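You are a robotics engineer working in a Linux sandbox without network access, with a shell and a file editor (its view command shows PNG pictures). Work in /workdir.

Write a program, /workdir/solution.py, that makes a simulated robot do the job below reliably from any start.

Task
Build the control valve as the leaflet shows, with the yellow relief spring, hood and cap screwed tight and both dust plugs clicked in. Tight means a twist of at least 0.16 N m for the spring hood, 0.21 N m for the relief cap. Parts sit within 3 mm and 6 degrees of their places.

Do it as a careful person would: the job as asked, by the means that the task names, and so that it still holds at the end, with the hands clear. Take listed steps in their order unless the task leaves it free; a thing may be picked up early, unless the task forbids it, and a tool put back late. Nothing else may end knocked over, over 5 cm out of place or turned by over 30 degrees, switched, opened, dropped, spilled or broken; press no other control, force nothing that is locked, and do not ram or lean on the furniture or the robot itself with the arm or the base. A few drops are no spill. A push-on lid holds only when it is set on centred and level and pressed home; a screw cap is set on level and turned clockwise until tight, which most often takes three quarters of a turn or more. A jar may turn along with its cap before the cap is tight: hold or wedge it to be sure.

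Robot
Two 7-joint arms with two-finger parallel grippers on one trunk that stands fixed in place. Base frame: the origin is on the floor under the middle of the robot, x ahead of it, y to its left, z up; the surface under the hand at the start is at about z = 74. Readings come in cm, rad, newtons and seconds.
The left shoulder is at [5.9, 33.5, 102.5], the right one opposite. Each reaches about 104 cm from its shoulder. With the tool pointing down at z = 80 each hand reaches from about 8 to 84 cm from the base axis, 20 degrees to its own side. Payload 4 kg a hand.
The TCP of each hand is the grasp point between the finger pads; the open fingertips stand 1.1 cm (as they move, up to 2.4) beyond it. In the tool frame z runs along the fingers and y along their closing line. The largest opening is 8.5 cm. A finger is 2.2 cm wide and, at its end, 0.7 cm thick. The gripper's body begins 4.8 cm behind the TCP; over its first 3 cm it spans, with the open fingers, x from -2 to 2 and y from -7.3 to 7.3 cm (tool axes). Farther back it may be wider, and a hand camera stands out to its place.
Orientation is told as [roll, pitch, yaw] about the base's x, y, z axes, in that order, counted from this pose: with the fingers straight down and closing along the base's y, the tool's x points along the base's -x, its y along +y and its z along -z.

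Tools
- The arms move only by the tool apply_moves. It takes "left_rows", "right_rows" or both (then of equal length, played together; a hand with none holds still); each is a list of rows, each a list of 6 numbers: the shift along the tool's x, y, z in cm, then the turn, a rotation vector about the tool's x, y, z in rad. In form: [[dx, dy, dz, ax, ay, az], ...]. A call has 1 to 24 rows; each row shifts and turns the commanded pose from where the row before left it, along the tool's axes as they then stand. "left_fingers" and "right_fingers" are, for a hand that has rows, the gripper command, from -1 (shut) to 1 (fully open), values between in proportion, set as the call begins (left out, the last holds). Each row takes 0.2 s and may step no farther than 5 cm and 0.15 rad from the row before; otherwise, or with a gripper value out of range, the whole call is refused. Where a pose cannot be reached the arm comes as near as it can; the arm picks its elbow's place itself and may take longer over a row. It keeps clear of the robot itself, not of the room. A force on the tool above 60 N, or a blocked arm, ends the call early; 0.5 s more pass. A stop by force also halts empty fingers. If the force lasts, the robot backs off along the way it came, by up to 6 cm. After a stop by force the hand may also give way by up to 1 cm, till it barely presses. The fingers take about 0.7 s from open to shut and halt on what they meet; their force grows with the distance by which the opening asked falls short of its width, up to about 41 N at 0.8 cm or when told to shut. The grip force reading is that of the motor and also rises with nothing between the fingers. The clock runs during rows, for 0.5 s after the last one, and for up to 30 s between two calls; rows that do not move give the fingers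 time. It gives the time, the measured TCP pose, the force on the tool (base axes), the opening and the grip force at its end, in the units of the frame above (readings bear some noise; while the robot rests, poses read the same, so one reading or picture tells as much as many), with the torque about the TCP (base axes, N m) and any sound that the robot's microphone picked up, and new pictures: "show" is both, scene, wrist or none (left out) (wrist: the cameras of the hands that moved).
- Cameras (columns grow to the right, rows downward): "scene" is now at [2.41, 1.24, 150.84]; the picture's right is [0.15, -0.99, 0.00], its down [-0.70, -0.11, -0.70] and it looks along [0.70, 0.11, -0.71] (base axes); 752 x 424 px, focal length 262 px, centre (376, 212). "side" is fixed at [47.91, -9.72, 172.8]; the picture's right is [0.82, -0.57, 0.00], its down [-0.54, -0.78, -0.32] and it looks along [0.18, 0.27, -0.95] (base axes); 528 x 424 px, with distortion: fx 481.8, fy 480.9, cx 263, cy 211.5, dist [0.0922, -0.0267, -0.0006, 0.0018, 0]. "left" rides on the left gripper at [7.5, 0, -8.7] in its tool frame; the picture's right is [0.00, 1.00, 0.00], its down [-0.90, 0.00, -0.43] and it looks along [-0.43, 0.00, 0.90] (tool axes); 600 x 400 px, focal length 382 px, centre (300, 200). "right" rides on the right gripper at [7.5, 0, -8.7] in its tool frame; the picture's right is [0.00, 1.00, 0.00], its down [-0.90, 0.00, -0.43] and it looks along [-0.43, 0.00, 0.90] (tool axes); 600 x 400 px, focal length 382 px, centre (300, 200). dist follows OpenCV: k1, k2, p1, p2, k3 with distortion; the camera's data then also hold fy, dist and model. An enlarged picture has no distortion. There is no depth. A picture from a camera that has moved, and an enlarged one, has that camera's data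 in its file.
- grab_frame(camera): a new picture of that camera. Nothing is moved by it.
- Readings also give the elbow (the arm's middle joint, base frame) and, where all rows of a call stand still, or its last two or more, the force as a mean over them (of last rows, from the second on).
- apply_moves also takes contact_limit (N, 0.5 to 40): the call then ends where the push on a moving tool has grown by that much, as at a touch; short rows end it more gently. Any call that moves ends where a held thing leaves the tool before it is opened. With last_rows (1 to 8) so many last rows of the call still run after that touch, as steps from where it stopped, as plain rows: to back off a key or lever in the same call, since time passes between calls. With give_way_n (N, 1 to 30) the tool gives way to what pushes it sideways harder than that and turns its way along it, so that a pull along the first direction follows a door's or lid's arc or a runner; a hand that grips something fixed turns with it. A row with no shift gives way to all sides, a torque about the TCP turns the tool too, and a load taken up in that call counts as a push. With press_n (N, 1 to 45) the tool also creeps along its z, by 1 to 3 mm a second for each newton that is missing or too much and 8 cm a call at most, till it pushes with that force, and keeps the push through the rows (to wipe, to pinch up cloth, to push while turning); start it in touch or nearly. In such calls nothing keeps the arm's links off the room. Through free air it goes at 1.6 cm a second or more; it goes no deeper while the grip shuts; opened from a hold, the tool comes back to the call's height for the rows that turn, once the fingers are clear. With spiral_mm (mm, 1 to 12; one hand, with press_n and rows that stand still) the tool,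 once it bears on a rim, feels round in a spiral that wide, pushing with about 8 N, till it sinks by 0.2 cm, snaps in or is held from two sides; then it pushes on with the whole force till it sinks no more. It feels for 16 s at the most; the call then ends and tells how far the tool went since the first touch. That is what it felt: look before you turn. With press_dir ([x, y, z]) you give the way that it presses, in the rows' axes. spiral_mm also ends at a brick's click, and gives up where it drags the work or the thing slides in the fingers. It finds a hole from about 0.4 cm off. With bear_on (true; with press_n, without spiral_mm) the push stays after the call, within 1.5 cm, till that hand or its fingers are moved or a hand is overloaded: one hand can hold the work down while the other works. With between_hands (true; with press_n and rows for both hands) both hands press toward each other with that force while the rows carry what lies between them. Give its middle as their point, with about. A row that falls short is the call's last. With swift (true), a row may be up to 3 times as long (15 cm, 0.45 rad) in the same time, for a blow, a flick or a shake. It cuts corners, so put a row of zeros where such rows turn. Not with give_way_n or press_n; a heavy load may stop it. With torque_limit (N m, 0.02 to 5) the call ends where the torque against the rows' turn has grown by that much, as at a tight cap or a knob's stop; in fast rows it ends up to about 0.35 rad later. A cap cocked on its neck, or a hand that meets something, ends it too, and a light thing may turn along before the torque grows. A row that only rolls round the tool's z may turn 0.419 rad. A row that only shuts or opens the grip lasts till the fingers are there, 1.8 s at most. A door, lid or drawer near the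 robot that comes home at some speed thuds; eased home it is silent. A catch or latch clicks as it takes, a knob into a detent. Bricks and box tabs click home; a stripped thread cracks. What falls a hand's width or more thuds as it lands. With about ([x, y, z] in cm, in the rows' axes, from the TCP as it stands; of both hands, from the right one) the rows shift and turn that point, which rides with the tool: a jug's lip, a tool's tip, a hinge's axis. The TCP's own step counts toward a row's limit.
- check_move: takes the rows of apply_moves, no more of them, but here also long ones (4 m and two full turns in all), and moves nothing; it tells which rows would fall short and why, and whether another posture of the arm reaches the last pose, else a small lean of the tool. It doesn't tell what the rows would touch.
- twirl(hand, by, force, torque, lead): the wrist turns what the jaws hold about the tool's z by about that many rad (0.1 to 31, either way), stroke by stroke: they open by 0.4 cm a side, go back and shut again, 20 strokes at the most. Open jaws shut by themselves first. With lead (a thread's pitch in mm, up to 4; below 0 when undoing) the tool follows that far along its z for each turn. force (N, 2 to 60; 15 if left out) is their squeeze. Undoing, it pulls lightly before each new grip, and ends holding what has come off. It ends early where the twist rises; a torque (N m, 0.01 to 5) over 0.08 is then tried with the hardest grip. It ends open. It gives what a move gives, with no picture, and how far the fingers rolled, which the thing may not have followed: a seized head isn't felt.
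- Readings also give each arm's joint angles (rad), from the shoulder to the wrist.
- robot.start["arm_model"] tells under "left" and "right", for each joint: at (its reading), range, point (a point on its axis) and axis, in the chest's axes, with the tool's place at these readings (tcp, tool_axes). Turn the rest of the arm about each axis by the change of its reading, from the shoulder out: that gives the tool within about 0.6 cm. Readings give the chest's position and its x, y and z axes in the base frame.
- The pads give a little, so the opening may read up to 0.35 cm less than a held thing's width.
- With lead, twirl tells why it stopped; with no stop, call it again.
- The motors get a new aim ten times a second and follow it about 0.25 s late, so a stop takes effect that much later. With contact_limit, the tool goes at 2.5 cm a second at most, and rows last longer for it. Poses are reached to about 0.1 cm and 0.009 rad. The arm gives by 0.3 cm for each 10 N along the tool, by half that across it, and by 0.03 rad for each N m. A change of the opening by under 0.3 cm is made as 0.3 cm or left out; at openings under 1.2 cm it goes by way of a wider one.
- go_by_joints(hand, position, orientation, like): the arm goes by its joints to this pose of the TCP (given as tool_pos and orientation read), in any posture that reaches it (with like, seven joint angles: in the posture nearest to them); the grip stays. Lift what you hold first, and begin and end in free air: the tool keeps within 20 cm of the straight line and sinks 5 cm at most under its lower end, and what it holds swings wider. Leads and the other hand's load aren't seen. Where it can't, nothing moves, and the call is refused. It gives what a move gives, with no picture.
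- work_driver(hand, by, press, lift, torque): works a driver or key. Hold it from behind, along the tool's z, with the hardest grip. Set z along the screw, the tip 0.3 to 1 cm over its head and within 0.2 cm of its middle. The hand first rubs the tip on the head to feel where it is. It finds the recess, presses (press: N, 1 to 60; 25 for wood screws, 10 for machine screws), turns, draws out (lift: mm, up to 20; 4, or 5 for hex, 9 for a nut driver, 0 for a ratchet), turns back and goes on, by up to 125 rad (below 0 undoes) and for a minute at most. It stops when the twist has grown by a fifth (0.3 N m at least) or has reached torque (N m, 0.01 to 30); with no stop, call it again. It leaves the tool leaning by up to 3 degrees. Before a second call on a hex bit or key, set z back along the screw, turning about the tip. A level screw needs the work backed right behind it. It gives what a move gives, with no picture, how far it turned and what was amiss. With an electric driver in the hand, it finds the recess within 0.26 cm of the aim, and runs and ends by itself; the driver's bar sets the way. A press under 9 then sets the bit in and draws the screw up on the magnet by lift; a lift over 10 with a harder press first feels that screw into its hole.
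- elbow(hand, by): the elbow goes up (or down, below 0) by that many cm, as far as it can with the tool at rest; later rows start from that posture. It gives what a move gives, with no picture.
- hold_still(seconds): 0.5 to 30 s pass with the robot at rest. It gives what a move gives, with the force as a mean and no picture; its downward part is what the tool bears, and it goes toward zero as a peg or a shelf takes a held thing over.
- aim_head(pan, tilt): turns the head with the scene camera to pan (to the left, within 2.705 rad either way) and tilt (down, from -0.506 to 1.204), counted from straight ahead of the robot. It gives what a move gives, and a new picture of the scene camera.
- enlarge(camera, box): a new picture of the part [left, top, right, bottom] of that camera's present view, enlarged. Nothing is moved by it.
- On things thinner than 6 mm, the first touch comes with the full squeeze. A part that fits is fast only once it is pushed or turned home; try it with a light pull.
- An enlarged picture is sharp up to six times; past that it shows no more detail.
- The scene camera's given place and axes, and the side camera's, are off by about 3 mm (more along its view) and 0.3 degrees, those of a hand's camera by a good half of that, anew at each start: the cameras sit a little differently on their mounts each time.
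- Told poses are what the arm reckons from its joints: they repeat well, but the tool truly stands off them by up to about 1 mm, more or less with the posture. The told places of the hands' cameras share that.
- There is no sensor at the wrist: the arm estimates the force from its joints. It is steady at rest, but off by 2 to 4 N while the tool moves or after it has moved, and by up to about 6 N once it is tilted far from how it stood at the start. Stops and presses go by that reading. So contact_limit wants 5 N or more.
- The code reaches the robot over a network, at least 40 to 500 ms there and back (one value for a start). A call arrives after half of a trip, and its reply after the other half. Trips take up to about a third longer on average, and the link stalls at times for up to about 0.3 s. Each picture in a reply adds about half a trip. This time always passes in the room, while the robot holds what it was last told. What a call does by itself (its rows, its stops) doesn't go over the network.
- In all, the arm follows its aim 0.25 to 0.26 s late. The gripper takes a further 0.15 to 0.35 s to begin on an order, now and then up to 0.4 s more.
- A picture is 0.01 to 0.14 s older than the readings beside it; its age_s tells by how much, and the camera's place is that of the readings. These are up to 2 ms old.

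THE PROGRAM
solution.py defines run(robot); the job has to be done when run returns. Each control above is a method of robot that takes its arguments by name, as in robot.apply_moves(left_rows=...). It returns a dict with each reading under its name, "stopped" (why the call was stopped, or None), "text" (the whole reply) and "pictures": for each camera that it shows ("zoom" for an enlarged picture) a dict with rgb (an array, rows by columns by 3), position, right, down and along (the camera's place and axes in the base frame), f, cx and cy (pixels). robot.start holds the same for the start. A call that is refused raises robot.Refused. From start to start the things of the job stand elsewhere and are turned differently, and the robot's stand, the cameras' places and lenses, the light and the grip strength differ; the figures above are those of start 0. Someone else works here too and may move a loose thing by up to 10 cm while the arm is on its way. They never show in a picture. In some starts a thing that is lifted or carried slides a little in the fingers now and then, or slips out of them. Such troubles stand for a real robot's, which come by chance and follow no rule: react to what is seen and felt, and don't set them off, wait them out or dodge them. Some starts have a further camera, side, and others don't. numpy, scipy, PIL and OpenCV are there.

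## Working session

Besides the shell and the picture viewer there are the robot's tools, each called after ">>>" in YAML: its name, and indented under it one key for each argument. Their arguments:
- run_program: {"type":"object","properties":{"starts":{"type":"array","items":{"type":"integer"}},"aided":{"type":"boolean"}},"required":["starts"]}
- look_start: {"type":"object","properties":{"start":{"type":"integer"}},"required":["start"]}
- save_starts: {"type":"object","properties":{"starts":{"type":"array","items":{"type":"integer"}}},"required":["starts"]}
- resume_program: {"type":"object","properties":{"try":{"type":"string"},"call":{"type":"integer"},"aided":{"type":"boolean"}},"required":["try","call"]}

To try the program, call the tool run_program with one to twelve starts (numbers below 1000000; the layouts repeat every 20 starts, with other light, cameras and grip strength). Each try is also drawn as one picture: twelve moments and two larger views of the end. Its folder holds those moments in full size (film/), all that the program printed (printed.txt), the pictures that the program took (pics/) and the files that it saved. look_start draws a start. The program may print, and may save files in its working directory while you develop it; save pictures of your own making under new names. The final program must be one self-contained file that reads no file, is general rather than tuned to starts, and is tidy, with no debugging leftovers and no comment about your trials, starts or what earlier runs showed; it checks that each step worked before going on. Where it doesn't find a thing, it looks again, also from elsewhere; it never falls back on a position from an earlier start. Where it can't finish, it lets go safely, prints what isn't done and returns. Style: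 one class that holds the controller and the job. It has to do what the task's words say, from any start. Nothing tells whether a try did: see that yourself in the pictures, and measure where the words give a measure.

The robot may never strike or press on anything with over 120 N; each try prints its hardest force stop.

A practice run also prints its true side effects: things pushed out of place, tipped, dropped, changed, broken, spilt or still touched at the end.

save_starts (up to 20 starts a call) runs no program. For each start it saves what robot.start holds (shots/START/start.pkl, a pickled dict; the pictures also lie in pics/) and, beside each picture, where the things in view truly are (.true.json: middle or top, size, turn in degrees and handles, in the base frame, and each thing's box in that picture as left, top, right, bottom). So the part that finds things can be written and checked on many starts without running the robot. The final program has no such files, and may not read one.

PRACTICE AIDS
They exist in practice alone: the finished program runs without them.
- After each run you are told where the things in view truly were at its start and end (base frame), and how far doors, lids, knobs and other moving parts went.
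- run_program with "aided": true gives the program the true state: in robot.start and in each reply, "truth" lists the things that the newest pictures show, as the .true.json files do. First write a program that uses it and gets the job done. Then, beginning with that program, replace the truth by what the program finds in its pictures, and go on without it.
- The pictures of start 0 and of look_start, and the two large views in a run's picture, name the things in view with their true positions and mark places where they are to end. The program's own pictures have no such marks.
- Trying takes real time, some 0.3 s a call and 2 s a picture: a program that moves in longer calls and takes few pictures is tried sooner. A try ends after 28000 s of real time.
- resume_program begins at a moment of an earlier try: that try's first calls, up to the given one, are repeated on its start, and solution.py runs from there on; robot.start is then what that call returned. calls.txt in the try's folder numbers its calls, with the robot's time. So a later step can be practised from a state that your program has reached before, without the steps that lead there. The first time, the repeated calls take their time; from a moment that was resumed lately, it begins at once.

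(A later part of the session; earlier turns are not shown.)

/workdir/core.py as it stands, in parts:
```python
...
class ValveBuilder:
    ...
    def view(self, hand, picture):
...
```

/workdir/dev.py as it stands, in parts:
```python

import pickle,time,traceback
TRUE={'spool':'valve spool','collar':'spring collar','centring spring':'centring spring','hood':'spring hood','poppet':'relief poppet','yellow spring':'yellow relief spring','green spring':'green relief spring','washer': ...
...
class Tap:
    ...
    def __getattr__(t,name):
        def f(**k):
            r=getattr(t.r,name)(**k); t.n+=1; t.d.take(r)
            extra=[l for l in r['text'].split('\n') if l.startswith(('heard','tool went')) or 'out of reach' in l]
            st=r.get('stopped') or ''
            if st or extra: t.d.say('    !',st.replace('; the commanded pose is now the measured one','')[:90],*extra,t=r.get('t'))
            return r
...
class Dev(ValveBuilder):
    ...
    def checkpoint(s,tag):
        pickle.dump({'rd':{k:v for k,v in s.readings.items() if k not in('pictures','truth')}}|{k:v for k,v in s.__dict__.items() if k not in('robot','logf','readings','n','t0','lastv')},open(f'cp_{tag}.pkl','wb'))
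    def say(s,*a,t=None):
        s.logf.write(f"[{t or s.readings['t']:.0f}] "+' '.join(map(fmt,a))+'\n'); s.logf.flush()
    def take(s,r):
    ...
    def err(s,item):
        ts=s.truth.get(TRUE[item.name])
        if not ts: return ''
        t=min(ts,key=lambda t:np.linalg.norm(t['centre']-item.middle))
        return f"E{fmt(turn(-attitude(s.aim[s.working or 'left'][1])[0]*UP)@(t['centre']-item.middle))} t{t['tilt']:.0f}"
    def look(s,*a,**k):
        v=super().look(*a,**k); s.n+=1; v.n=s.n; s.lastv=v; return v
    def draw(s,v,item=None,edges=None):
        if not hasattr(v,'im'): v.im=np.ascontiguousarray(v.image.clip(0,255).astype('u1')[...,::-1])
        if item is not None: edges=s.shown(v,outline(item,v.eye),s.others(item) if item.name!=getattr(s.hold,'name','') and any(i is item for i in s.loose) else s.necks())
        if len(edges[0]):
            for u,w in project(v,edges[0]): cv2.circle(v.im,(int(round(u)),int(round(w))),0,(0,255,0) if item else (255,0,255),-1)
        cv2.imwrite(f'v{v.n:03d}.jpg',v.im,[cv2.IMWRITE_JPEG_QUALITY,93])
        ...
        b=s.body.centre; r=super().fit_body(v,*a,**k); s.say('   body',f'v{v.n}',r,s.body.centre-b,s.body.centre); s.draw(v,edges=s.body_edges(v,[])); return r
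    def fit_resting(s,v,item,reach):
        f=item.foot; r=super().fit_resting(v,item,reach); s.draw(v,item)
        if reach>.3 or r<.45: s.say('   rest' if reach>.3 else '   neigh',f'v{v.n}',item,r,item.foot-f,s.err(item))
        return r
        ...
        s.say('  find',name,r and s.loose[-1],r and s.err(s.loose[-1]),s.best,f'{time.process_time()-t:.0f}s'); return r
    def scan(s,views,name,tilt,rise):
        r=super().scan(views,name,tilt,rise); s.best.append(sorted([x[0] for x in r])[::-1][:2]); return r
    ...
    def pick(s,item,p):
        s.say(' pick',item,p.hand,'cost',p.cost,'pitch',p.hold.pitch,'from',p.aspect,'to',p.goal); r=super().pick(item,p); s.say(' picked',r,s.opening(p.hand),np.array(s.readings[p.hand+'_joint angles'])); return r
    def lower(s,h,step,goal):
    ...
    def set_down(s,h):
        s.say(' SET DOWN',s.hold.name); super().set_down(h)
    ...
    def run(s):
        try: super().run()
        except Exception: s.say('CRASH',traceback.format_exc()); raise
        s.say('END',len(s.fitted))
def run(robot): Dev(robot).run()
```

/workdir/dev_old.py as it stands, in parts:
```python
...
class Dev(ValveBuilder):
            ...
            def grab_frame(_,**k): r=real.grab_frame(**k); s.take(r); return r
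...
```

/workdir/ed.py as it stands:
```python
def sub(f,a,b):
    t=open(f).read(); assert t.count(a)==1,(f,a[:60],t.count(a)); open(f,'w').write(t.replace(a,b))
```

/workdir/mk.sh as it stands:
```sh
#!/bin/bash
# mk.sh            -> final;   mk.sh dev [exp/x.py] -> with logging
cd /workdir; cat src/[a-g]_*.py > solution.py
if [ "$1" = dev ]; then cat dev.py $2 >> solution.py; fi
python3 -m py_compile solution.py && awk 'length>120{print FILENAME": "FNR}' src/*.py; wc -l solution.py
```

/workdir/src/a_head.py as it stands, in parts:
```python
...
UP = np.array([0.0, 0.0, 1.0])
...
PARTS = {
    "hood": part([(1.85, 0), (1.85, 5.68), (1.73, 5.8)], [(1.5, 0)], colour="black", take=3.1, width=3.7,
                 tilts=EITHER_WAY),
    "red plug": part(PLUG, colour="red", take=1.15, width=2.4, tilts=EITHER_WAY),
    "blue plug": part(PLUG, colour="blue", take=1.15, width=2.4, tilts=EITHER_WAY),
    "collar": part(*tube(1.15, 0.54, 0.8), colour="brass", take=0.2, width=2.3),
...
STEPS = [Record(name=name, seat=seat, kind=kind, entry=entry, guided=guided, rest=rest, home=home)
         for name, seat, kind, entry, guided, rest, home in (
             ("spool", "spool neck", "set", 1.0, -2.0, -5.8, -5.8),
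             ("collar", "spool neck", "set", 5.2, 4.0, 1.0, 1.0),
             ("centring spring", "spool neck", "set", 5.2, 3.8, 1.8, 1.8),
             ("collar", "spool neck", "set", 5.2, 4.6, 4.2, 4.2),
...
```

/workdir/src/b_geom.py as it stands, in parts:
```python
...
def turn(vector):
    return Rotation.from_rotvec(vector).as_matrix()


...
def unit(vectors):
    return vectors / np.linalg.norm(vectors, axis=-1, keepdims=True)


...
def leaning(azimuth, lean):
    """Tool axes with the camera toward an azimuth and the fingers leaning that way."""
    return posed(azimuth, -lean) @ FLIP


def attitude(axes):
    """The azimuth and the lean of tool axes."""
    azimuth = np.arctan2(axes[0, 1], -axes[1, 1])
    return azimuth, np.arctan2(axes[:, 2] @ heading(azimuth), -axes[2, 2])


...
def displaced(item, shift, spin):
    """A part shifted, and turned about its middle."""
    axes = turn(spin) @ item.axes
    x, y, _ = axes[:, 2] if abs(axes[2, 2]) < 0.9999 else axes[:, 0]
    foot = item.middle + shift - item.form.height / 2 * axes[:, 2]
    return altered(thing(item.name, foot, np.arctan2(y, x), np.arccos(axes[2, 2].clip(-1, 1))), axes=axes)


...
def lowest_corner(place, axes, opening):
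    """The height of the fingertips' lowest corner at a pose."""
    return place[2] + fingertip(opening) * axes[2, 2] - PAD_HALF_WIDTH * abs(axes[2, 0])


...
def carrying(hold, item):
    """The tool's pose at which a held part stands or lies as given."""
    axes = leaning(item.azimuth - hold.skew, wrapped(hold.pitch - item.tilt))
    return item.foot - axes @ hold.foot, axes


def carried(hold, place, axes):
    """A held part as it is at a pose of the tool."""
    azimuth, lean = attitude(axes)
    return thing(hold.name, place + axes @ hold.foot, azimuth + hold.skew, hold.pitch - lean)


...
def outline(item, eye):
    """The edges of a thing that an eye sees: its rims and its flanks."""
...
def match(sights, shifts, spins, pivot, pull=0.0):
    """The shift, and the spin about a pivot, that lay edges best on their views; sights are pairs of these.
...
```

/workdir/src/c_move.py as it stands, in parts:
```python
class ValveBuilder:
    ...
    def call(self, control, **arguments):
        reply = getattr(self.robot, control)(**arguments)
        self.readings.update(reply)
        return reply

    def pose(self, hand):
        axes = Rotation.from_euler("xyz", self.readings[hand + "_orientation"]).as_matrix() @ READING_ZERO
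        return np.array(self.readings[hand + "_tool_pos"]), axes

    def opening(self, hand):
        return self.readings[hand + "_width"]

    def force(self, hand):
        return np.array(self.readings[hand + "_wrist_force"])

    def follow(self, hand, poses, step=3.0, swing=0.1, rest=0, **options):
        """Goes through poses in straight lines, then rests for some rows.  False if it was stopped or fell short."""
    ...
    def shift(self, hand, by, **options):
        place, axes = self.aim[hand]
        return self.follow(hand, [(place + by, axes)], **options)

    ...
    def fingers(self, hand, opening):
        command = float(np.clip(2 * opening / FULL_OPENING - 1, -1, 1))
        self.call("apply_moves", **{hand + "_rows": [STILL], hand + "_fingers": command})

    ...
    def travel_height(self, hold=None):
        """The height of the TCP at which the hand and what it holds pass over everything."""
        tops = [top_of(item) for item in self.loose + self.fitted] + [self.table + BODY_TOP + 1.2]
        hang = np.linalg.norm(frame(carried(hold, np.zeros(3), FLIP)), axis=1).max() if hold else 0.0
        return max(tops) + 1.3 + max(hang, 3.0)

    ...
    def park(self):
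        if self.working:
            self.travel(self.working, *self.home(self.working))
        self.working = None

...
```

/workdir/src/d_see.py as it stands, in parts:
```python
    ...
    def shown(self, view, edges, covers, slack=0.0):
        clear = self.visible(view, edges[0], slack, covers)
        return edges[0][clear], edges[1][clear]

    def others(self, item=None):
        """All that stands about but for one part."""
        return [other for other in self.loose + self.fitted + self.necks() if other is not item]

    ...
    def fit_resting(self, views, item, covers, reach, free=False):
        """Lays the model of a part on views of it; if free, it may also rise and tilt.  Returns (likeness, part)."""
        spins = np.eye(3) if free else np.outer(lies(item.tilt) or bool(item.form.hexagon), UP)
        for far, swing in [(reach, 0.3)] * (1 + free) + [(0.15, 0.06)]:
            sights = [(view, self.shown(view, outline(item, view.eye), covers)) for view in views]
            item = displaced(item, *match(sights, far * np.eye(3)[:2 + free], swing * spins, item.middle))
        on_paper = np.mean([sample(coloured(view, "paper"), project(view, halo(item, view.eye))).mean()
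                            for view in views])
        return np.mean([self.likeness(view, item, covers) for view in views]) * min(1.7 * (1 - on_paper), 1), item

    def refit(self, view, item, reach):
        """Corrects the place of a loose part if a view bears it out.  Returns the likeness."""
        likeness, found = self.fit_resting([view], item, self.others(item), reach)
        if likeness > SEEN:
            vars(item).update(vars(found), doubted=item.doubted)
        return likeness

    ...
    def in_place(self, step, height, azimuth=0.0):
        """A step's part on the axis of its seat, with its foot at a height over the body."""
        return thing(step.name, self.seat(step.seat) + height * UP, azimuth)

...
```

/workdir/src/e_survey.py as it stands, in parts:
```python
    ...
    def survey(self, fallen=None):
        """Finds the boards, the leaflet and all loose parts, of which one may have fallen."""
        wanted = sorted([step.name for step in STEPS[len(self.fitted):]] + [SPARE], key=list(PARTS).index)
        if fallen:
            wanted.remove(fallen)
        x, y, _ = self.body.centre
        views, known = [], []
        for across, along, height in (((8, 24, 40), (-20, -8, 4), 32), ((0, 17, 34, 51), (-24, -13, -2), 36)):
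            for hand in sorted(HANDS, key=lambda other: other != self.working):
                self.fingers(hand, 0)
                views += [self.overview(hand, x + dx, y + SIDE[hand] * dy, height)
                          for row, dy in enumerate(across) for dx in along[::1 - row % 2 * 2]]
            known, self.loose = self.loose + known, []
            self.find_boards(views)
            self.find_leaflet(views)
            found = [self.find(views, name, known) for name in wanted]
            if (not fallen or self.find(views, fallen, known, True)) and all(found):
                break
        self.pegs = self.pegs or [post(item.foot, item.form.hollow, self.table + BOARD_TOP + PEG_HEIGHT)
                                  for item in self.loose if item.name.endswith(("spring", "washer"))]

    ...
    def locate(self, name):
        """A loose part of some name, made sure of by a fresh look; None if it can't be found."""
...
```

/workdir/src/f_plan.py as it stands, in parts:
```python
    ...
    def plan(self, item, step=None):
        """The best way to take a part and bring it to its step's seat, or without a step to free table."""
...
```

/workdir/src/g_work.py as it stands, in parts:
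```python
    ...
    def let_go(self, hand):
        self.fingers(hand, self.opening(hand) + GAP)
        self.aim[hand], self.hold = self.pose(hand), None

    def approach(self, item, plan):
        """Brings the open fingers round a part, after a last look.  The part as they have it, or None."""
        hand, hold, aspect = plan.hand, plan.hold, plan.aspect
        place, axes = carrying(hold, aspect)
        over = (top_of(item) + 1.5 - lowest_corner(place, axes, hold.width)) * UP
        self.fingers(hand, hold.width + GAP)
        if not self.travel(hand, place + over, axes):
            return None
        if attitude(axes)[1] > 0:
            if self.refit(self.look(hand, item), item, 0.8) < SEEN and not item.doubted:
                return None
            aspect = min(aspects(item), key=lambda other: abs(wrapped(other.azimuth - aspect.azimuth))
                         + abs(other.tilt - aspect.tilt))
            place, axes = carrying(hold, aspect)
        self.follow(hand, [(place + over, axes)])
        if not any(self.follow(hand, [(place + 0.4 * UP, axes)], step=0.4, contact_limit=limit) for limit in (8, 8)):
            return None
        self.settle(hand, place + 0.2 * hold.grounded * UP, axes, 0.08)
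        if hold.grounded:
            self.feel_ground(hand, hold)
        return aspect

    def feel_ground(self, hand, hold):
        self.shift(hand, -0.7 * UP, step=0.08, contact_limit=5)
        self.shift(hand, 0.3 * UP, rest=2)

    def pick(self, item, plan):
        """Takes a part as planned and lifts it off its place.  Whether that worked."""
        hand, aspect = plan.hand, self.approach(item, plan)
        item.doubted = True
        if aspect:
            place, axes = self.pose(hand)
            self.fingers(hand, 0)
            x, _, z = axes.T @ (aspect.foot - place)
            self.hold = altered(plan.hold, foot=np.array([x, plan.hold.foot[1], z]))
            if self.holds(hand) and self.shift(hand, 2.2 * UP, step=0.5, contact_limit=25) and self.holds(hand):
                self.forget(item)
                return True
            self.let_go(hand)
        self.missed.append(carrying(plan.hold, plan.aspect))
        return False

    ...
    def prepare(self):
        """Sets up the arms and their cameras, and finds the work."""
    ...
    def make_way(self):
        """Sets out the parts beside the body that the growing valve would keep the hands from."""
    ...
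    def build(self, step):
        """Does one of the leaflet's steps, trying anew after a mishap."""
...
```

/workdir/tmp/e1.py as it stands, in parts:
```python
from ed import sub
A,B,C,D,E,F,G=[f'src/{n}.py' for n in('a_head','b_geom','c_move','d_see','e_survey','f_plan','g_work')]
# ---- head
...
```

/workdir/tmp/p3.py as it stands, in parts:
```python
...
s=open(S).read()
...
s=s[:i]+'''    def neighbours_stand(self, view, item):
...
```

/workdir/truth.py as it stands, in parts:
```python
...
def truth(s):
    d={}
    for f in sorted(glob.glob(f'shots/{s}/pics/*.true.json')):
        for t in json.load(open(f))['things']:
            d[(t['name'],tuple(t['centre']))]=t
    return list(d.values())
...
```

```bash
cd /workdir && cat > tmp/e2.py <<'EOF'
from ed import sub
D='dev.py'
t=open(D).read()
a=t.index('    def fit_resting('); b=t.index('    def scan(')
t=t[:a]+'''    def refit(s,v,item,reach):
        f=item.foot; r=super().refit(v,item,reach); s.draw(v,item)
        if reach>.3 or r<.45: s.say('   rest' if reach>.3 else '   neigh',f'v{v.n}',item,r,item.foot-f,s.err(item))
        return r
    def fit_resting(s,views,*a,**k):
        r=super().fit_resting(views,*a,**k)
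        if len(views)>1: s.ex=views; s.riv.append((r[0],r[1].tilt,bool(k)))
        return r
    def examine(s,item):
        t=time.process_time(); s.riv=[]; q,f=super().examine(item); V=s.ex
        for v in V: s.draw(v,f)
        ts=s.truth.get(TRUE[item.name]) or []
        pickle.dump(dict(item=item,truth=[dict(x) for x in ts],found=f,q=q,covers=s.others(item),state={k:getattr(s,k) for k in('body','table','boards','leaflet','loose','fitted')},
            views=[{k:x for k,x in vars(v).items() if k not in('image','colours','edges','sure','im')} for v in V]),open(f'ex{V[0].n:03d}.pkl','wb'))
        R={}
        for x,tl,fr in s.riv: k='F' if fr else f'{np.degrees(tl):.0f}'; R[k]=max(R.get(k,0),x)
        s.say('   exam',f'v{V[0].n}',f,q,s.err(f),' '.join(f'{k}:{x:.2f}' for k,x in R.items()),f'{time.process_time()-t:.0f}s'); s.ex=None; return q,f
    def overview(s,*a):
        v=super().overview(*a); v.raw=None; return v
    def fit_held(s,v,hold,reach):
        q,h=super().fit_held(v,hold,reach); a,b=carried(hold,v.tool,v.tool_axes),carried(h,v.tool,v.tool_axes); s.draw(v,b)
        s.say('   held',f'v{v.n}',hold.name,q,turn(-a.azimuth*UP)@(b.foot-a.foot),np.degrees(b.tilt-a.tilt),'model',s.err(a),'fit',s.err(b)); return q,h
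    def find(s,views,name,known,fallen=False):
        t=time.process_time(); s.best=[]; r=super().find(views,name,known,fallen)
        s.say('  find',name,r and s.loose[-1],r and s.err(s.loose[-1]),s.best,f'{time.process_time()-t:.0f}s'); return r
'''+t[b:]
open(D,'w').write(t)
sub(D,"r=getattr(t.r,name)(**k); t.n+=1; t.d.take(r)","r=getattr(t.r,name)(**k); t.n+=1; t.d.take(r)\n            if r.get('pictures'): t.pic=next(iter(r['pictures'].values()))['rgb']")
sub(D,"v=super().look(*a,**k); s.n+=1;","v=super().look(*a,**k); v.raw=s.robot.pic; v.gain=s.lens[a[0]].gain; s.n+=1;")
sub(D,"'t0','lastv')","'t0','lastv','ex')")
sub(D,"'pitch',p.hold.pitch,'from'","'pitch',p.hold.pitch,'w',p.hold.width,'ENDS'*bool(p.hold.skew),'from'")
sub(D,"s.say('END',len(s.fitted))","s.say('END',len(s.fitted),'MB',resource.getrusage(0).ru_maxrss//1024,'cpu',time.process_time())")
sub(D,"import pickle,time,traceback","import pickle,time,traceback,resource")
EOF
PYTHONPATH=. python3 tmp/e2.py
cat > exp/wf.py <<'EOF'
class X(Dev):
    def feel_ground(s,h,hold):
        tip=lambda: lowest_corner(*s.pose(h),s.opening(h))-74
        a=tip(); s.shift(h,-0.7*UP,step=0.08,contact_limit=5); b=tip(); f=s.force(h)
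        s.shift(h,s.back*UP,rest=2); s.say('   FEEL back',s.back,'tips',a,b,tip(),'F',f,s.force(h),'table',s.table)
    def run(s):
        s.prepare(); s.back=.3
        for s.back in (.3,.3,.2,.15,.1,.05,0.,.15,.1):
            item=s.locate('washer'); s.missed=[]
            p=s.plan(item,STEPS[7])
            if s.pick(item,p):
                s.shift(p.hand,4*UP,rest=2); s.robot.grab_frame(camera=p.hand); c=carried(s.hold,*s.pose(p.hand)); s.say('  HELD',s.hold.foot,s.err(c))
                s.set_down(p.hand)
        s.say('END MB',resource.getrusage(0).ru_maxrss//1024)
def run(robot): X(robot).run()
EOF
./mk.sh dev exp/wf.py
```

```text
1561 solution.py
```

>>> run_program:
  starts: [1,2,4,6]
  aided: true

```text
start 1: the program ran to its end; ended at 608 s after 387 calls; force stops 0; side effects: none; picture: runs/026_start1/film.png
truly, at the start (base frame, cm): valve spool middle [74.5, 27.3, 80.0], turned -79.0 degrees; spring collar middle [67.6, 26.0, 76.8], turned -79.0 degrees; centring spring middle [73.5, 32.7, 77.6], turned -79.0 degrees; spring collar middle [66.6, 31.4, 76.8], turned -79.0 degrees; relief poppet middle [84.9, 3.9, 76.1], turned 92.0 degrees; yellow relief spring middle [75.8, -25.9, 77.9], turned -98.0 degrees; copper washer middle [70.4, -14.1, 77.3], turned -98.0 degrees; spring hood middle [71.7, 38.1, 79.3], turned -79.0 degrees; relief cap middle [69.6, -19.5, 78.2], turned -98.0 degrees; red dust plug middle [65.6, 36.9, 77.3], turned -79.0 degrees; blue dust plug middle [68.8, -24.9, 77.3], turned -98.0 degrees; spool parts board middle [69.8, 32.0, 75.8], turned -79.0 degrees
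truly, at the end (base frame, cm): valve spool middle [74.5, 27.3, 80.0], turned -79.0 degrees; spring collar middle [67.6, 26.0, 76.8], turned -79.0 degrees; centring spring middle [73.5, 32.7, 77.6], turned -79.0 degrees; spring collar middle [66.6, 31.4, 76.8], turned -79.0 degrees; relief poppet middle [84.9, 3.9, 76.1], turned 92.0 degrees; yellow relief spring middle [75.8, -25.9, 77.9], turned -98.0 degrees; copper washer middle [55.9, 5.0, 74.1], turned 35.0 degrees; spring hood middle [71.7, 38.1, 79.3], turned -79.0 degrees; relief cap middle [69.6, -19.5, 78.2], turned -98.0 degrees; red dust plug middle [65.6, 36.9, 77.3], turned -79.0 degrees; blue dust plug middle [68.8, -24.9, 77.3], turned -98.0 degrees; relief parts board middle [72.8, -20.0, 75.9], turned -98.0 degrees; spool parts board middle [69.8, 32.0, 75.8], turned -79.0 degrees; green relief spring middle [76.5, -20.5, 77.9], turned -98.0 degrees

start 2: the program ran to its end; ended at 423 s after 273 calls; force stops 0; side effects: none; picture: runs/026_start2/film.png
truly, at the start (base frame, cm): valve spool middle [70.7, 25.1, 80.0], turned -55.0 degrees; spring collar middle [65.0, 21.1, 76.8], turned -55.0 degrees; centring spring middle [67.5, 29.6, 77.6], turned -55.0 degrees; spring collar middle [61.8, 25.6, 76.8], turned -55.0 degrees; relief poppet middle [77.8, 5.7, 76.1], turned 153.0 degrees; yellow relief spring middle [74.2, -32.4, 77.9], turned -77.0 degrees; copper washer middle [64.9, -23.2, 77.3], turned -77.0 degrees; spring hood middle [63.6, 33.7, 79.3], turned -55.0 degrees; relief cap middle [66.1, -28.6, 78.2], turned -77.0 degrees; red dust plug middle [58.5, 30.2, 77.3], turned -55.0 degrees; blue dust plug middle [67.4, -33.9, 77.3], turned -77.0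 degrees; spool parts board middle [64.4, 27.4, 75.8], turned -55.0 degrees; relief parts board middle [69.3, -27.9, 75.9], turned -77.0 degrees; green relief spring middle [73.0, -27.0, 77.9], turned -77.0 degrees
truly, at the end (base frame, cm):

start 4: the program ran to its end; ended at 438 s after 275 calls; force stops 0; side effects: none; picture: runs/026_start4/film.png
truly, at the start (base frame, cm): valve spool middle [72.2, 26.4, 80.0], turned -61.0 degrees; spring collar middle [66.1, 22.9, 76.8], turned -61.0 degrees; centring spring middle [69.5, 31.1, 77.6], turned -61.0 degrees; spring collar middle [63.4, 27.7, 76.8], turned -61.0 degrees; relief poppet middle [53.9, -8.2, 76.1], turned 141.0 degrees; yellow relief spring middle [61.6, -25.1, 77.9], turned -103.0 degrees; copper washer middle [57.3, -12.7, 77.3], turned -103.0 degrees; spring hood middle [66.1, 35.6, 79.3], turned -61.0 degrees; relief cap middle [56.1, -18.1, 78.2], turned -103.0 degrees; red dust plug middle [60.7, 32.6, 77.3], turned -61.0 degrees; blue dust plug middle [54.8, -23.5, 77.3], turned -103.0 degrees; green relief spring middle [62.9, -19.7, 77.9], turned -103.0 degrees; relief parts board middle [59.2, -18.8, 75.9], turned -103.0 degrees; spool parts board middle [66.2, 29.3, 75.8], turned -61.0 degrees
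truly, at the end (base frame, cm): valve spool middle [72.2, 26.4, 80.0], turned -61.0 degrees; spring collar middle [66.1, 22.9, 76.8], turned -61.0 degrees; centring spring middle [69.5, 31.1, 77.6], turned -61.0 degrees; spring collar middle [63.4, 27.7, 76.8], turned -61.0 degrees; relief poppet middle [53.9, -8.2, 76.1], turned 141.0 degrees; yellow relief spring middle [61.6, -25.1, 77.9], turned -103.0 degrees; copper washer middle [56.0, 5.0, 74.1], turned -2.0 degrees; spring hood middle [66.1, 35.6, 79.3], turned -61.0 degrees; relief cap middle [56.1, -18.1, 78.2], turned -103.0 degrees; red dust plug middle [60.7, 32.6, 77.3], turned -61.0 degrees; blue dust plug middle [54.8, -23.5, 77.3], turned -103.0 degrees; relief parts board middle [59.2, -18.8, 75.9], turned -103.0 degrees; green relief spring middle [62.9, -19.7, 77.9], turned -103.0 degrees; spool parts board middle [66.2, 29.3, 75.8], turned -61.0 degrees; leaflet middle [96.9, -7.8, 87.3], turned -72.0 degrees

start 6: the program ran to its end; ended at 381 s after 277 calls; force stops 0; side effects: none; picture: runs/026_start6/film.png
truly, at the start (base frame, cm): valve spool middle [70.2, 25.6, 80.0], turned -70.0 degrees; spring collar middle [63.6, 23.2, 76.8], turned -70.0 degrees; centring spring middle [68.3, 30.8, 77.6], turned -70.0 degrees; spring collar middle [61.7, 28.4, 76.8], turned -70.0 degrees; relief poppet middle [62.6, -18.0, 76.1], turned 21.0 degrees; yellow relief spring middle [77.8, -30.1, 77.9], turned -90.0 degrees; copper washer middle [70.8, -19.1, 77.3], turned -90.0 degrees; spring hood middle [65.6, 35.7, 79.3], turned -70.0 degrees; relief cap middle [70.8, -24.6, 78.2], turned -90.0 degrees; red dust plug middle [59.8, 33.6, 77.3], turned -70.0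 degrees; blue dust plug middle [70.8, -30.1, 77.3], turned -90.0 degrees; relief parts board middle [74.0, -24.6, 75.9], turned -90.0 degrees; green relief spring middle [77.8, -24.6, 77.9], turned -90.0 degrees; spool parts board middle [64.7, 29.5, 75.8], turned -70.0 degrees
truly, at the end (base frame, cm): valve spool middle [70.2, 25.6, 80.0], turned -70.0 degrees; spring collar middle [63.6, 23.2, 76.8], turned -70.0 degrees; centring spring middle [68.3, 30.8, 77.6], turned -70.0 degrees; spring collar middle [61.7, 28.4, 76.8], turned -70.0 degrees; relief poppet middle [62.6, -18.0, 76.1], turned 21.0 degrees; yellow relief spring middle [77.8, -30.1, 77.9], turned -90.0 degrees; copper washer middle [55.9, 4.9, 74.1], turned 43.0 degrees; spring hood middle [65.6, 35.7, 79.3], turned -70.0 degrees; relief cap middle [70.8, -24.6, 78.2], turned -90.0 degrees; red dust plug middle [59.8, 33.6, 77.3], turned -70.0 degrees; blue dust plug middle [70.8, -30.1, 77.3], turned -90.0 degrees; spool parts board middle [64.7, 29.5, 75.8], turned -70.0 degrees; relief parts board middle [74.0, -24.6, 75.9], turned -90.0 degrees; green relief spring middle [77.8, -24.6, 77.9], turned -90.0 degrees; leaflet middle [96.4, 15.3, 87.3], turned -78.0 degrees
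```

```bash
cd /workdir && for k in 1 2 4 6; do echo $k; grep "FEEL\|picked\|HELD\|END" runs/026_start$k/log.txt | sed 's/\[-\?[0-9.]*,[0-9.]*,-\?[0-9.]*,[0-9.]*,.*,.*,.*\]$//; s/^\[[0-9]*\]//' | tr -s ' ' | tr -d '\n' | sed 's/FEEL/\nFEEL/g' | cut -c1-190; echo; done; grep -h "exam" runs/026_start[12]/log.txt | cut -c1-170 | head -14
```

```text
1
 picked True 3.08  HELD [-0.6,0.0,2.24] E[-0.2,0.02,-0.13] t0 
FEEL back 0.30 tips 0.60 0.05 0.13 F [-1.4,1.0,3.6] [1.6,0.7,-0.2] table 74.15 picked True 3.00  HELD [-0.82,0.0,2.24] E[-0.06,0.04,-0.28] t2 
FEEL back 0.20 tips 0.60 0.06 0.23 F [0.3,0.2,1.5] [-0.3,-1.5,-0.4] table 74.15 picked True 3.00  HELD [-0.81,0.0,2.36] E[-0.1,0.12,-0.22] t0 
FEEL back 0.15 tips 0.65 0.07 0.15 F [2.2,1.1,2.1] [-0.4,-0.7,1.2] table 74.15 picked True 3.08  HELD [-0.82,0.0,2.27] E[-0.19,0.04,-0.17] t0 
FEEL back 0.10 tips 0.60 0.03 0.15 F [-0.8,0.7,1.6] [-0.3,1.1,0.7] table 74.15 picked False 1.20  
FEEL back 0.05 tips 0.57 0.04 0.04 F [-1.5,0.8,5.2] [-1.5,0.7,5.2] table 74.15 picked True 3.04  HELD [-0.91,0.0,2.25] E[4.62,-5.18,-5.93] t5 
FEEL back 0.00 tips 0.60 0.07 0.07 F [0.3,1.3,3.6] [0.3,1.0,3.9] table 74.15 picked True 3.08  HELD [-0.82,-0.0,2.18] E[-0.14,0.12,-0.25] t0 
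FEEL back 0.15 tips 0.60 0.06 0.16 F [-1.7,1.3,0.7] [-0.8,1.1,0.9] table 74.15 picked True 3.04  HELD [-0.77,0.0,2.29] E[-0.19,0.08,-0.19] t0 
FEEL back 0.10 tips 0.57 0.03 0.03 F [-1.1,1.4,4.7] [-0.4,1.0,3.3] table 74.15 picked True 3.08  HELD [-0.77,0.0,2.15] E[-0.18,0.02,-0.34] t0 END MB 301

2
 picked True 3.04  HELD [-0.62,0.0,2.2] E[0.02,-0.01,0.07] t1 
FEEL back 0.30 tips 0.38 -0.09 0.26 F [-1.6,-1.3,2.8] [-1.1,-1.3,1.6] table 73.89 picked False 1.20  
FEEL back 0.20 tips 0.36 -0.08 0.14 F [-2.1,-0.7,3.5] [-1.2,-1.3,0.7] table 73.89 picked True 3.00  HELD [-0.83,-0.0,2.51] E[0.02,-0.08,0.06] t0 
FEEL back 0.15 tips 0.35 -0.05 0.03 F [-1.9,-1.1,1.2] [-2.0,-1.0,0.6] table 73.89 picked True 3.04  HELD [-0.88,0.0,2.4] E[0.06,0.0,-0.0] t0 
FEEL back 0.10 tips 0.31 -0.06 0.02 F [-2.6,-0.7,1.6] [-1.1,-1.0,1.4] table 73.89 picked False 1.20  
FEEL back 0.05 tips 0.33 -0.06 -0.06 F [-2.4,-1.1,1.7] [-2.2,-1.1,1.3] table 73.89 picked True 3.00  HELD [-0.81,-0.0,2.31] E[-0.03,-0.03,-0.09] t0 
FEEL back 0.00 tips 0.37 -0.07 -0.08 F [-0.4,-0.6,1.7] [-0.6,-0.7,1.5] table 73.89 picked True 3.08  HELD [-0.87,0.0,2.29] E[-0.0,-0.11,-0.01] t0 
FEEL back 0.15 tips 0.36 -0.06 0.03 F [-1.8,0.2,2.5] [-1.1,-0.5,1.2] table 73.89 picked True 3.08  HELD [-0.85,-0.0,2.4] E[0.01,-0.04,0.07] t0 
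FEEL back 0.10 tips 0.30 -0.07 0.03 F [-2.1,-0.1,3.3] [-2.3,-0.6,1.3] table 73.89 picked True 3.08  HELD [-0.91,0.0,2.39] E[-0.0,-0.05,-0.0] t0 END MB 311

4
 picked True 3.09  HELD [-0.5,-0.0,2.21] E[-0.03,-0.03,-0.12] t0 
FEEL back 0.30 tips 0.52 0.04 0.35 F [-0.2,-0.7,2.1] [-0.8,-0.9,0.5] table 74.07 picked True 2.96  HELD [-0.88,0.0,2.53] E[-0.16,0.0,-0.08] t1 
FEEL back 0.20 tips 0.51 0.05 0.27 F [-1.3,0.3,0.6] [-1.9,0.1,-1.0] table 74.07 picked False 1.16  
FEEL back 0.15 tips 0.53 0.03 0.15 F [-0.8,-0.9,2.5] [-0.3,-0.4,1.2] table 74.07 picked False 1.19  
FEEL back 0.10 tips 0.51 0.05 0.16 F [-1.8,-0.5,1.8] [-1.7,-0.5,0.5] table 74.07 picked True 2.99  HELD [-0.81,0.0,2.35] E[-0.01,0.01,-0.16] t1 
FEEL back 0.05 tips 0.53 0.03 0.03 F [-2.1,0.1,5.1] [-2.1,0.1,5.2] table 74.07 picked True 3.09  HELD [-0.85,0.0,2.22] E[-0.09,0.05,-0.2] t0 
FEEL back 0.00 tips 0.49 0.04 0.05 F [-1.5,-1.2,1.5] [-1.4,-1.3,1.0] table 74.07 picked True 3.09  HELD [-0.85,0.0,2.24] E[-0.03,-0.05,-0.24] t0 
FEEL back 0.15 tips 0.48 0.05 0.17 F [-0.9,0.6,1.5] [-1.0,0.9,0.7] table 74.07 picked True 2.99  HELD [-0.87,0.0,2.34] E[-0.08,-0.0,-0.09] t0 
FEEL back 0.10 tips 0.46 0.08 0.15 F [-2.0,-0.6,1.4] [-1.1,-0.5,0.4] table 74.07 picked True 3.03  HELD [-0.86,0.0,2.34] E[-0.02,0.04,-0.15] t0 END MB 308

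6
 picked True 3.08  HELD [-0.46,0.0,2.25] E[0.08,-0.06,-0.07] t0 
FEEL back 0.30 tips 0.41 0.00 0.31 F [1.9,0.5,0.0] [2.7,-0.3,0.4] table 74.05 picked False 1.20  
FEEL back 0.20 tips 0.50 -0.01 0.22 F [0.6,0.4,0.5] [2.6,1.2,-1.2] table 74.05 picked False 1.15  
FEEL back 0.15 tips 0.48 -0.02 0.09 F [2.1,0.6,-0.9] [2.1,-0.8,-1.5] table 74.05 picked True 3.08  HELD [-0.87,0.0,2.3] E[-0.01,0.0,-0.12] t0 
FEEL back 0.10 tips 0.50 -0.00 -0.00 F [2.5,0.0,3.3] [2.2,0.0,3.3] table 74.05 picked True 3.08  HELD [-0.89,0.0,2.2] E[0.07,-0.01,-0.22] t0 
FEEL back 0.05 tips 0.47 -0.00 -0.01 F [0.8,-0.7,0.3] [0.9,-0.8,0.0] table 74.05 picked True 3.00  HELD [-0.83,0.0,2.19] E[-0.01,0.07,-0.2] t0 
FEEL back 0.00 tips 0.49 -0.01 -0.01 F [2.0,1.1,-1.5] [2.1,1.2,-1.7] table 74.05 picked True 3.05  HELD [-0.87,0.0,2.2] E[-0.01,-0.03,-0.15] t0 
FEEL back 0.15 tips 0.51 0.01 0.01 F [1.8,-0.1,3.5] [2.5,-0.6,2.2] table 74.05 picked True 3.08  HELD [-0.82,0.0,2.21] E[-0.05,-0.0,-0.16] t0 
FEEL back 0.10 tips 0.49 -0.03 -0.03 F [2.0,0.6,4.1] [2.0,0.5,4.1] table 74.05 picked True 3.08  HELD [-0.78,0.0,2.2] E[-0.01,-0.03,-0.22] t0 END MB 311

[85]    exam v23 <cap [69.71,-19.47,76.55] a52 t0> 0.69 E[-0.11,-0.01,-0.2] t0 0:0.69 90:0.19 180:0.42 F:0.76 8s
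[102]    exam v26 <cap [68.51,30.35,74.8] a151 t38> 0.28 E[2.57,-50.39,1.95] t0 0:0.08 90:0.10 180:0.11 F:0.38 6s
[114]    exam v29 <cap [66.62,26.92,74.55] a-37 t23> 0.29 E[9.12,-45.13,1.95] t0 0:0.11 90:0.13 180:0.09 F:0.39 6s
[126]    exam v32 <cap [69.33,27.29,75.0] a-139 t41> 0.24 E[5.14,-45.73,1.8] t0 0:0.09 90:0.09 180:0.09 F:0.34 6s
[140]    exam v35 <cap [76.1,-26.15,80.25] a-147 t180> 0.10 E[-5.86,7.22,-0.2] t0 0:0.06 90:0.07 180:0.10 F:0.07 5s
[155]    exam v38 <spool [74.57,27.19,74.65] a0 t0> 0.77 E[-0.08,0.1,-0.15] t0 0:0.77 90:0.18 5s
[168]    exam v41 <poppet [84.96,3.78,73.97] a5 t1> 0.76 E[-0.12,0.08,0.03] t0 0:0.70 96:0.31 F:0.86 5s
[215]    exam v47 <washer [55.92,4.95,74.15] a-23 t0> 0.92 E[-0.09,0.12,-0.2] t0 0:0.92 0s
[250]    exam v52 <washer [56.08,4.9,74.15] a-23 t0> 0.98 E[-0.07,-0.04,-0.2] t0 0:0.98 0s
[286]    exam v57 <washer [56.06,4.88,74.15] a-23 t0> 0.96 E[-0.11,0.07,-0.2] t0 0:0.96 0s
[321]    exam v62 <washer [56.05,4.88,74.15] a-23 t0> 0.94 E[-0.11,0.08,-0.2] t0 0:0.94 1s
[345]    exam v67 <washer [55.19,2.52,74.02] a150 t3> 0.88 E[-0.11,0.03,-0.07] t0 0:0.23 F:0.98 3s
[438]    exam v90 <washer [56.61,-4.24,74.15] a0 t0> 0.90 E[-0.07,0.09,-0.2] t0 0:0.90 1s
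[536]    exam v113 <washer [55.54,4.64,74.15] a0 t0> 0.92 E[-0.08,0.13,-0.2] t0 0:0.92 0s
```

```bash
cd /workdir && cat > tmp/e3.py <<'EOF'
from ed import sub
A,B,C,D,E,F,G=[f'src/{n}.py' for n in('a_head','b_geom','c_move','d_see','e_survey','f_plan','g_work')]
sub(G,'''            self.feel_ground(hand, hold)
        return aspect

    def feel_ground(self, hand, hold):
        self.shift(hand, -0.7 * UP, step=0.08, contact_limit=5)
        self.shift(hand, 0.3 * UP, rest=2)
''','''            self.shift(hand, -0.7 * UP, step=0.08, contact_limit=5)
        return aspect
''')
sub(G,'''            place, axes = self.pose(hand)
            self.fingers(hand, 0)
            x, _, z''','''            self.fingers(hand, 0)
            place, axes = self.pose(hand)
            x, _, z''')
sub(D,'''        for far, swing in [(reach, 0.3)] * (1 + free) + [(0.15, 0.06)]:
            sights = [(view, self.shown(view, outline(item, view.eye), covers)) for view in views]
            item = displaced(item, *match(sights, far * np.eye(3)[:2 + free], swing * spins, item.middle))
''','''        for far, swing in [(reach, 0.3)] * (1 + free) + [(0.15, 0.06)]:
            sights = [(view, self.shown(view, outline(item, view.eye), covers)) for view in views]
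            shifts = np.diag([far, far, far if free else 0.15 * (len(views) > 1)])
            item = displaced(item, *match(sights, shifts, swing * spins, item.middle))
''')
EOF
PYTHONPATH=. python3 tmp/e3.py
cat > exp/drop.py <<'EOF'
class X(Dev):
    """Each part is let fall once on its way; threads are skipped."""
    def insert(s,h,step,az):
        if step in s.todo:
            s.todo=[x for x in s.todo if x is not step]
            here,now=s.aim[h]; level=s.travel_height(s.hold)
            place,axes=carrying(s.hold,s.in_place(step,0.,az)); u=s.rng.uniform(*SPAN)
            if u<0: a=(here+(level-here[2])*(1+2*u)*UP,now); way=3*UP
            else:
                w=min(u,1); a=(np.r_[(here+w*(place-here))[:2],level],leaning(*(np.array(attitude(now))*(1-w)+w*np.array(attitude(axes))))); way=unit((place-here)*[1,1,0])*5
                s.follow(h,[(np.r_[here[:2],level],now)])
            if u>1:
                s.follow(h,[a]); off=np.r_[s.rng.normal(size=2)*.3,0]; a=(a[0]+(place+(step.entry+1.2)*UP-a[0])*min((u-1)*3,1)+off,axes); way=-.4*UP
            s.follow(h,[a]); name=s.hold.name
            s.shift(h,way,step=np.linalg.norm(way)/s.rng.integers(2,6),**{h+'_fingers':float(2*(PARTS[name].width+1.2)/8.5-1)}); s.hold=None
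            s.call('hold_still',seconds=3); s.robot.grab_frame(camera='scene')
            s.say('DROP',name,u,[(t['centre'],t['tilt']) for t in s.truth[TRUE[name]][-1:]]); s.dropped=True
            return False
        return super().insert(h,step,az)
    def screw(s,h,step): return True
    def sighted(s,h,step):
        if step.kind=='screw' and s.lastlow: return s.fitted[-1]
        return super().sighted(h,step)
    def lower(s,*a): s.lastlow=super().lower(*a); return s.lastlow
    def pick(s,*a): s.lastlow=False; return super().pick(*a)
    def survey(s,fallen=None):
        s.surveys+=1
        if s.surveys>4: raise TimeoutError
        super().survey(fallen)
    def run(s):
        s.rng=np.random.default_rng(int(1e3*abs(s.readings['left_tool_pos'][0]))+SEED); s.todo=[x for x in STEPS if x.name in WHICH]; s.surveys=0
        s.prepare(); s.make_way(); bad=0
        for k,step in enumerate(STEPS):
            ok=False; s.surveys=0; t=s.readings['t']
            try: ok=s.build(step)
            except TimeoutError: pass
            except Exception: s.say('CRASH',traceback.format_exc()); s.hold and s.let_go(s.working)
            s.say('RESULT',step.name,ok,s.readings['t']-t)
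            if not ok: break
        s.park(); s.say('END MB',resource.getrusage(0).ru_maxrss//1024,'cpu',time.process_time())
SEED=2; WHICH=list(PARTS); SPAN=(-.3,1.45)
def run(robot): X(robot).run()
EOF
./mk.sh dev exp/drop.py
```

```text
1585 solution.py
```

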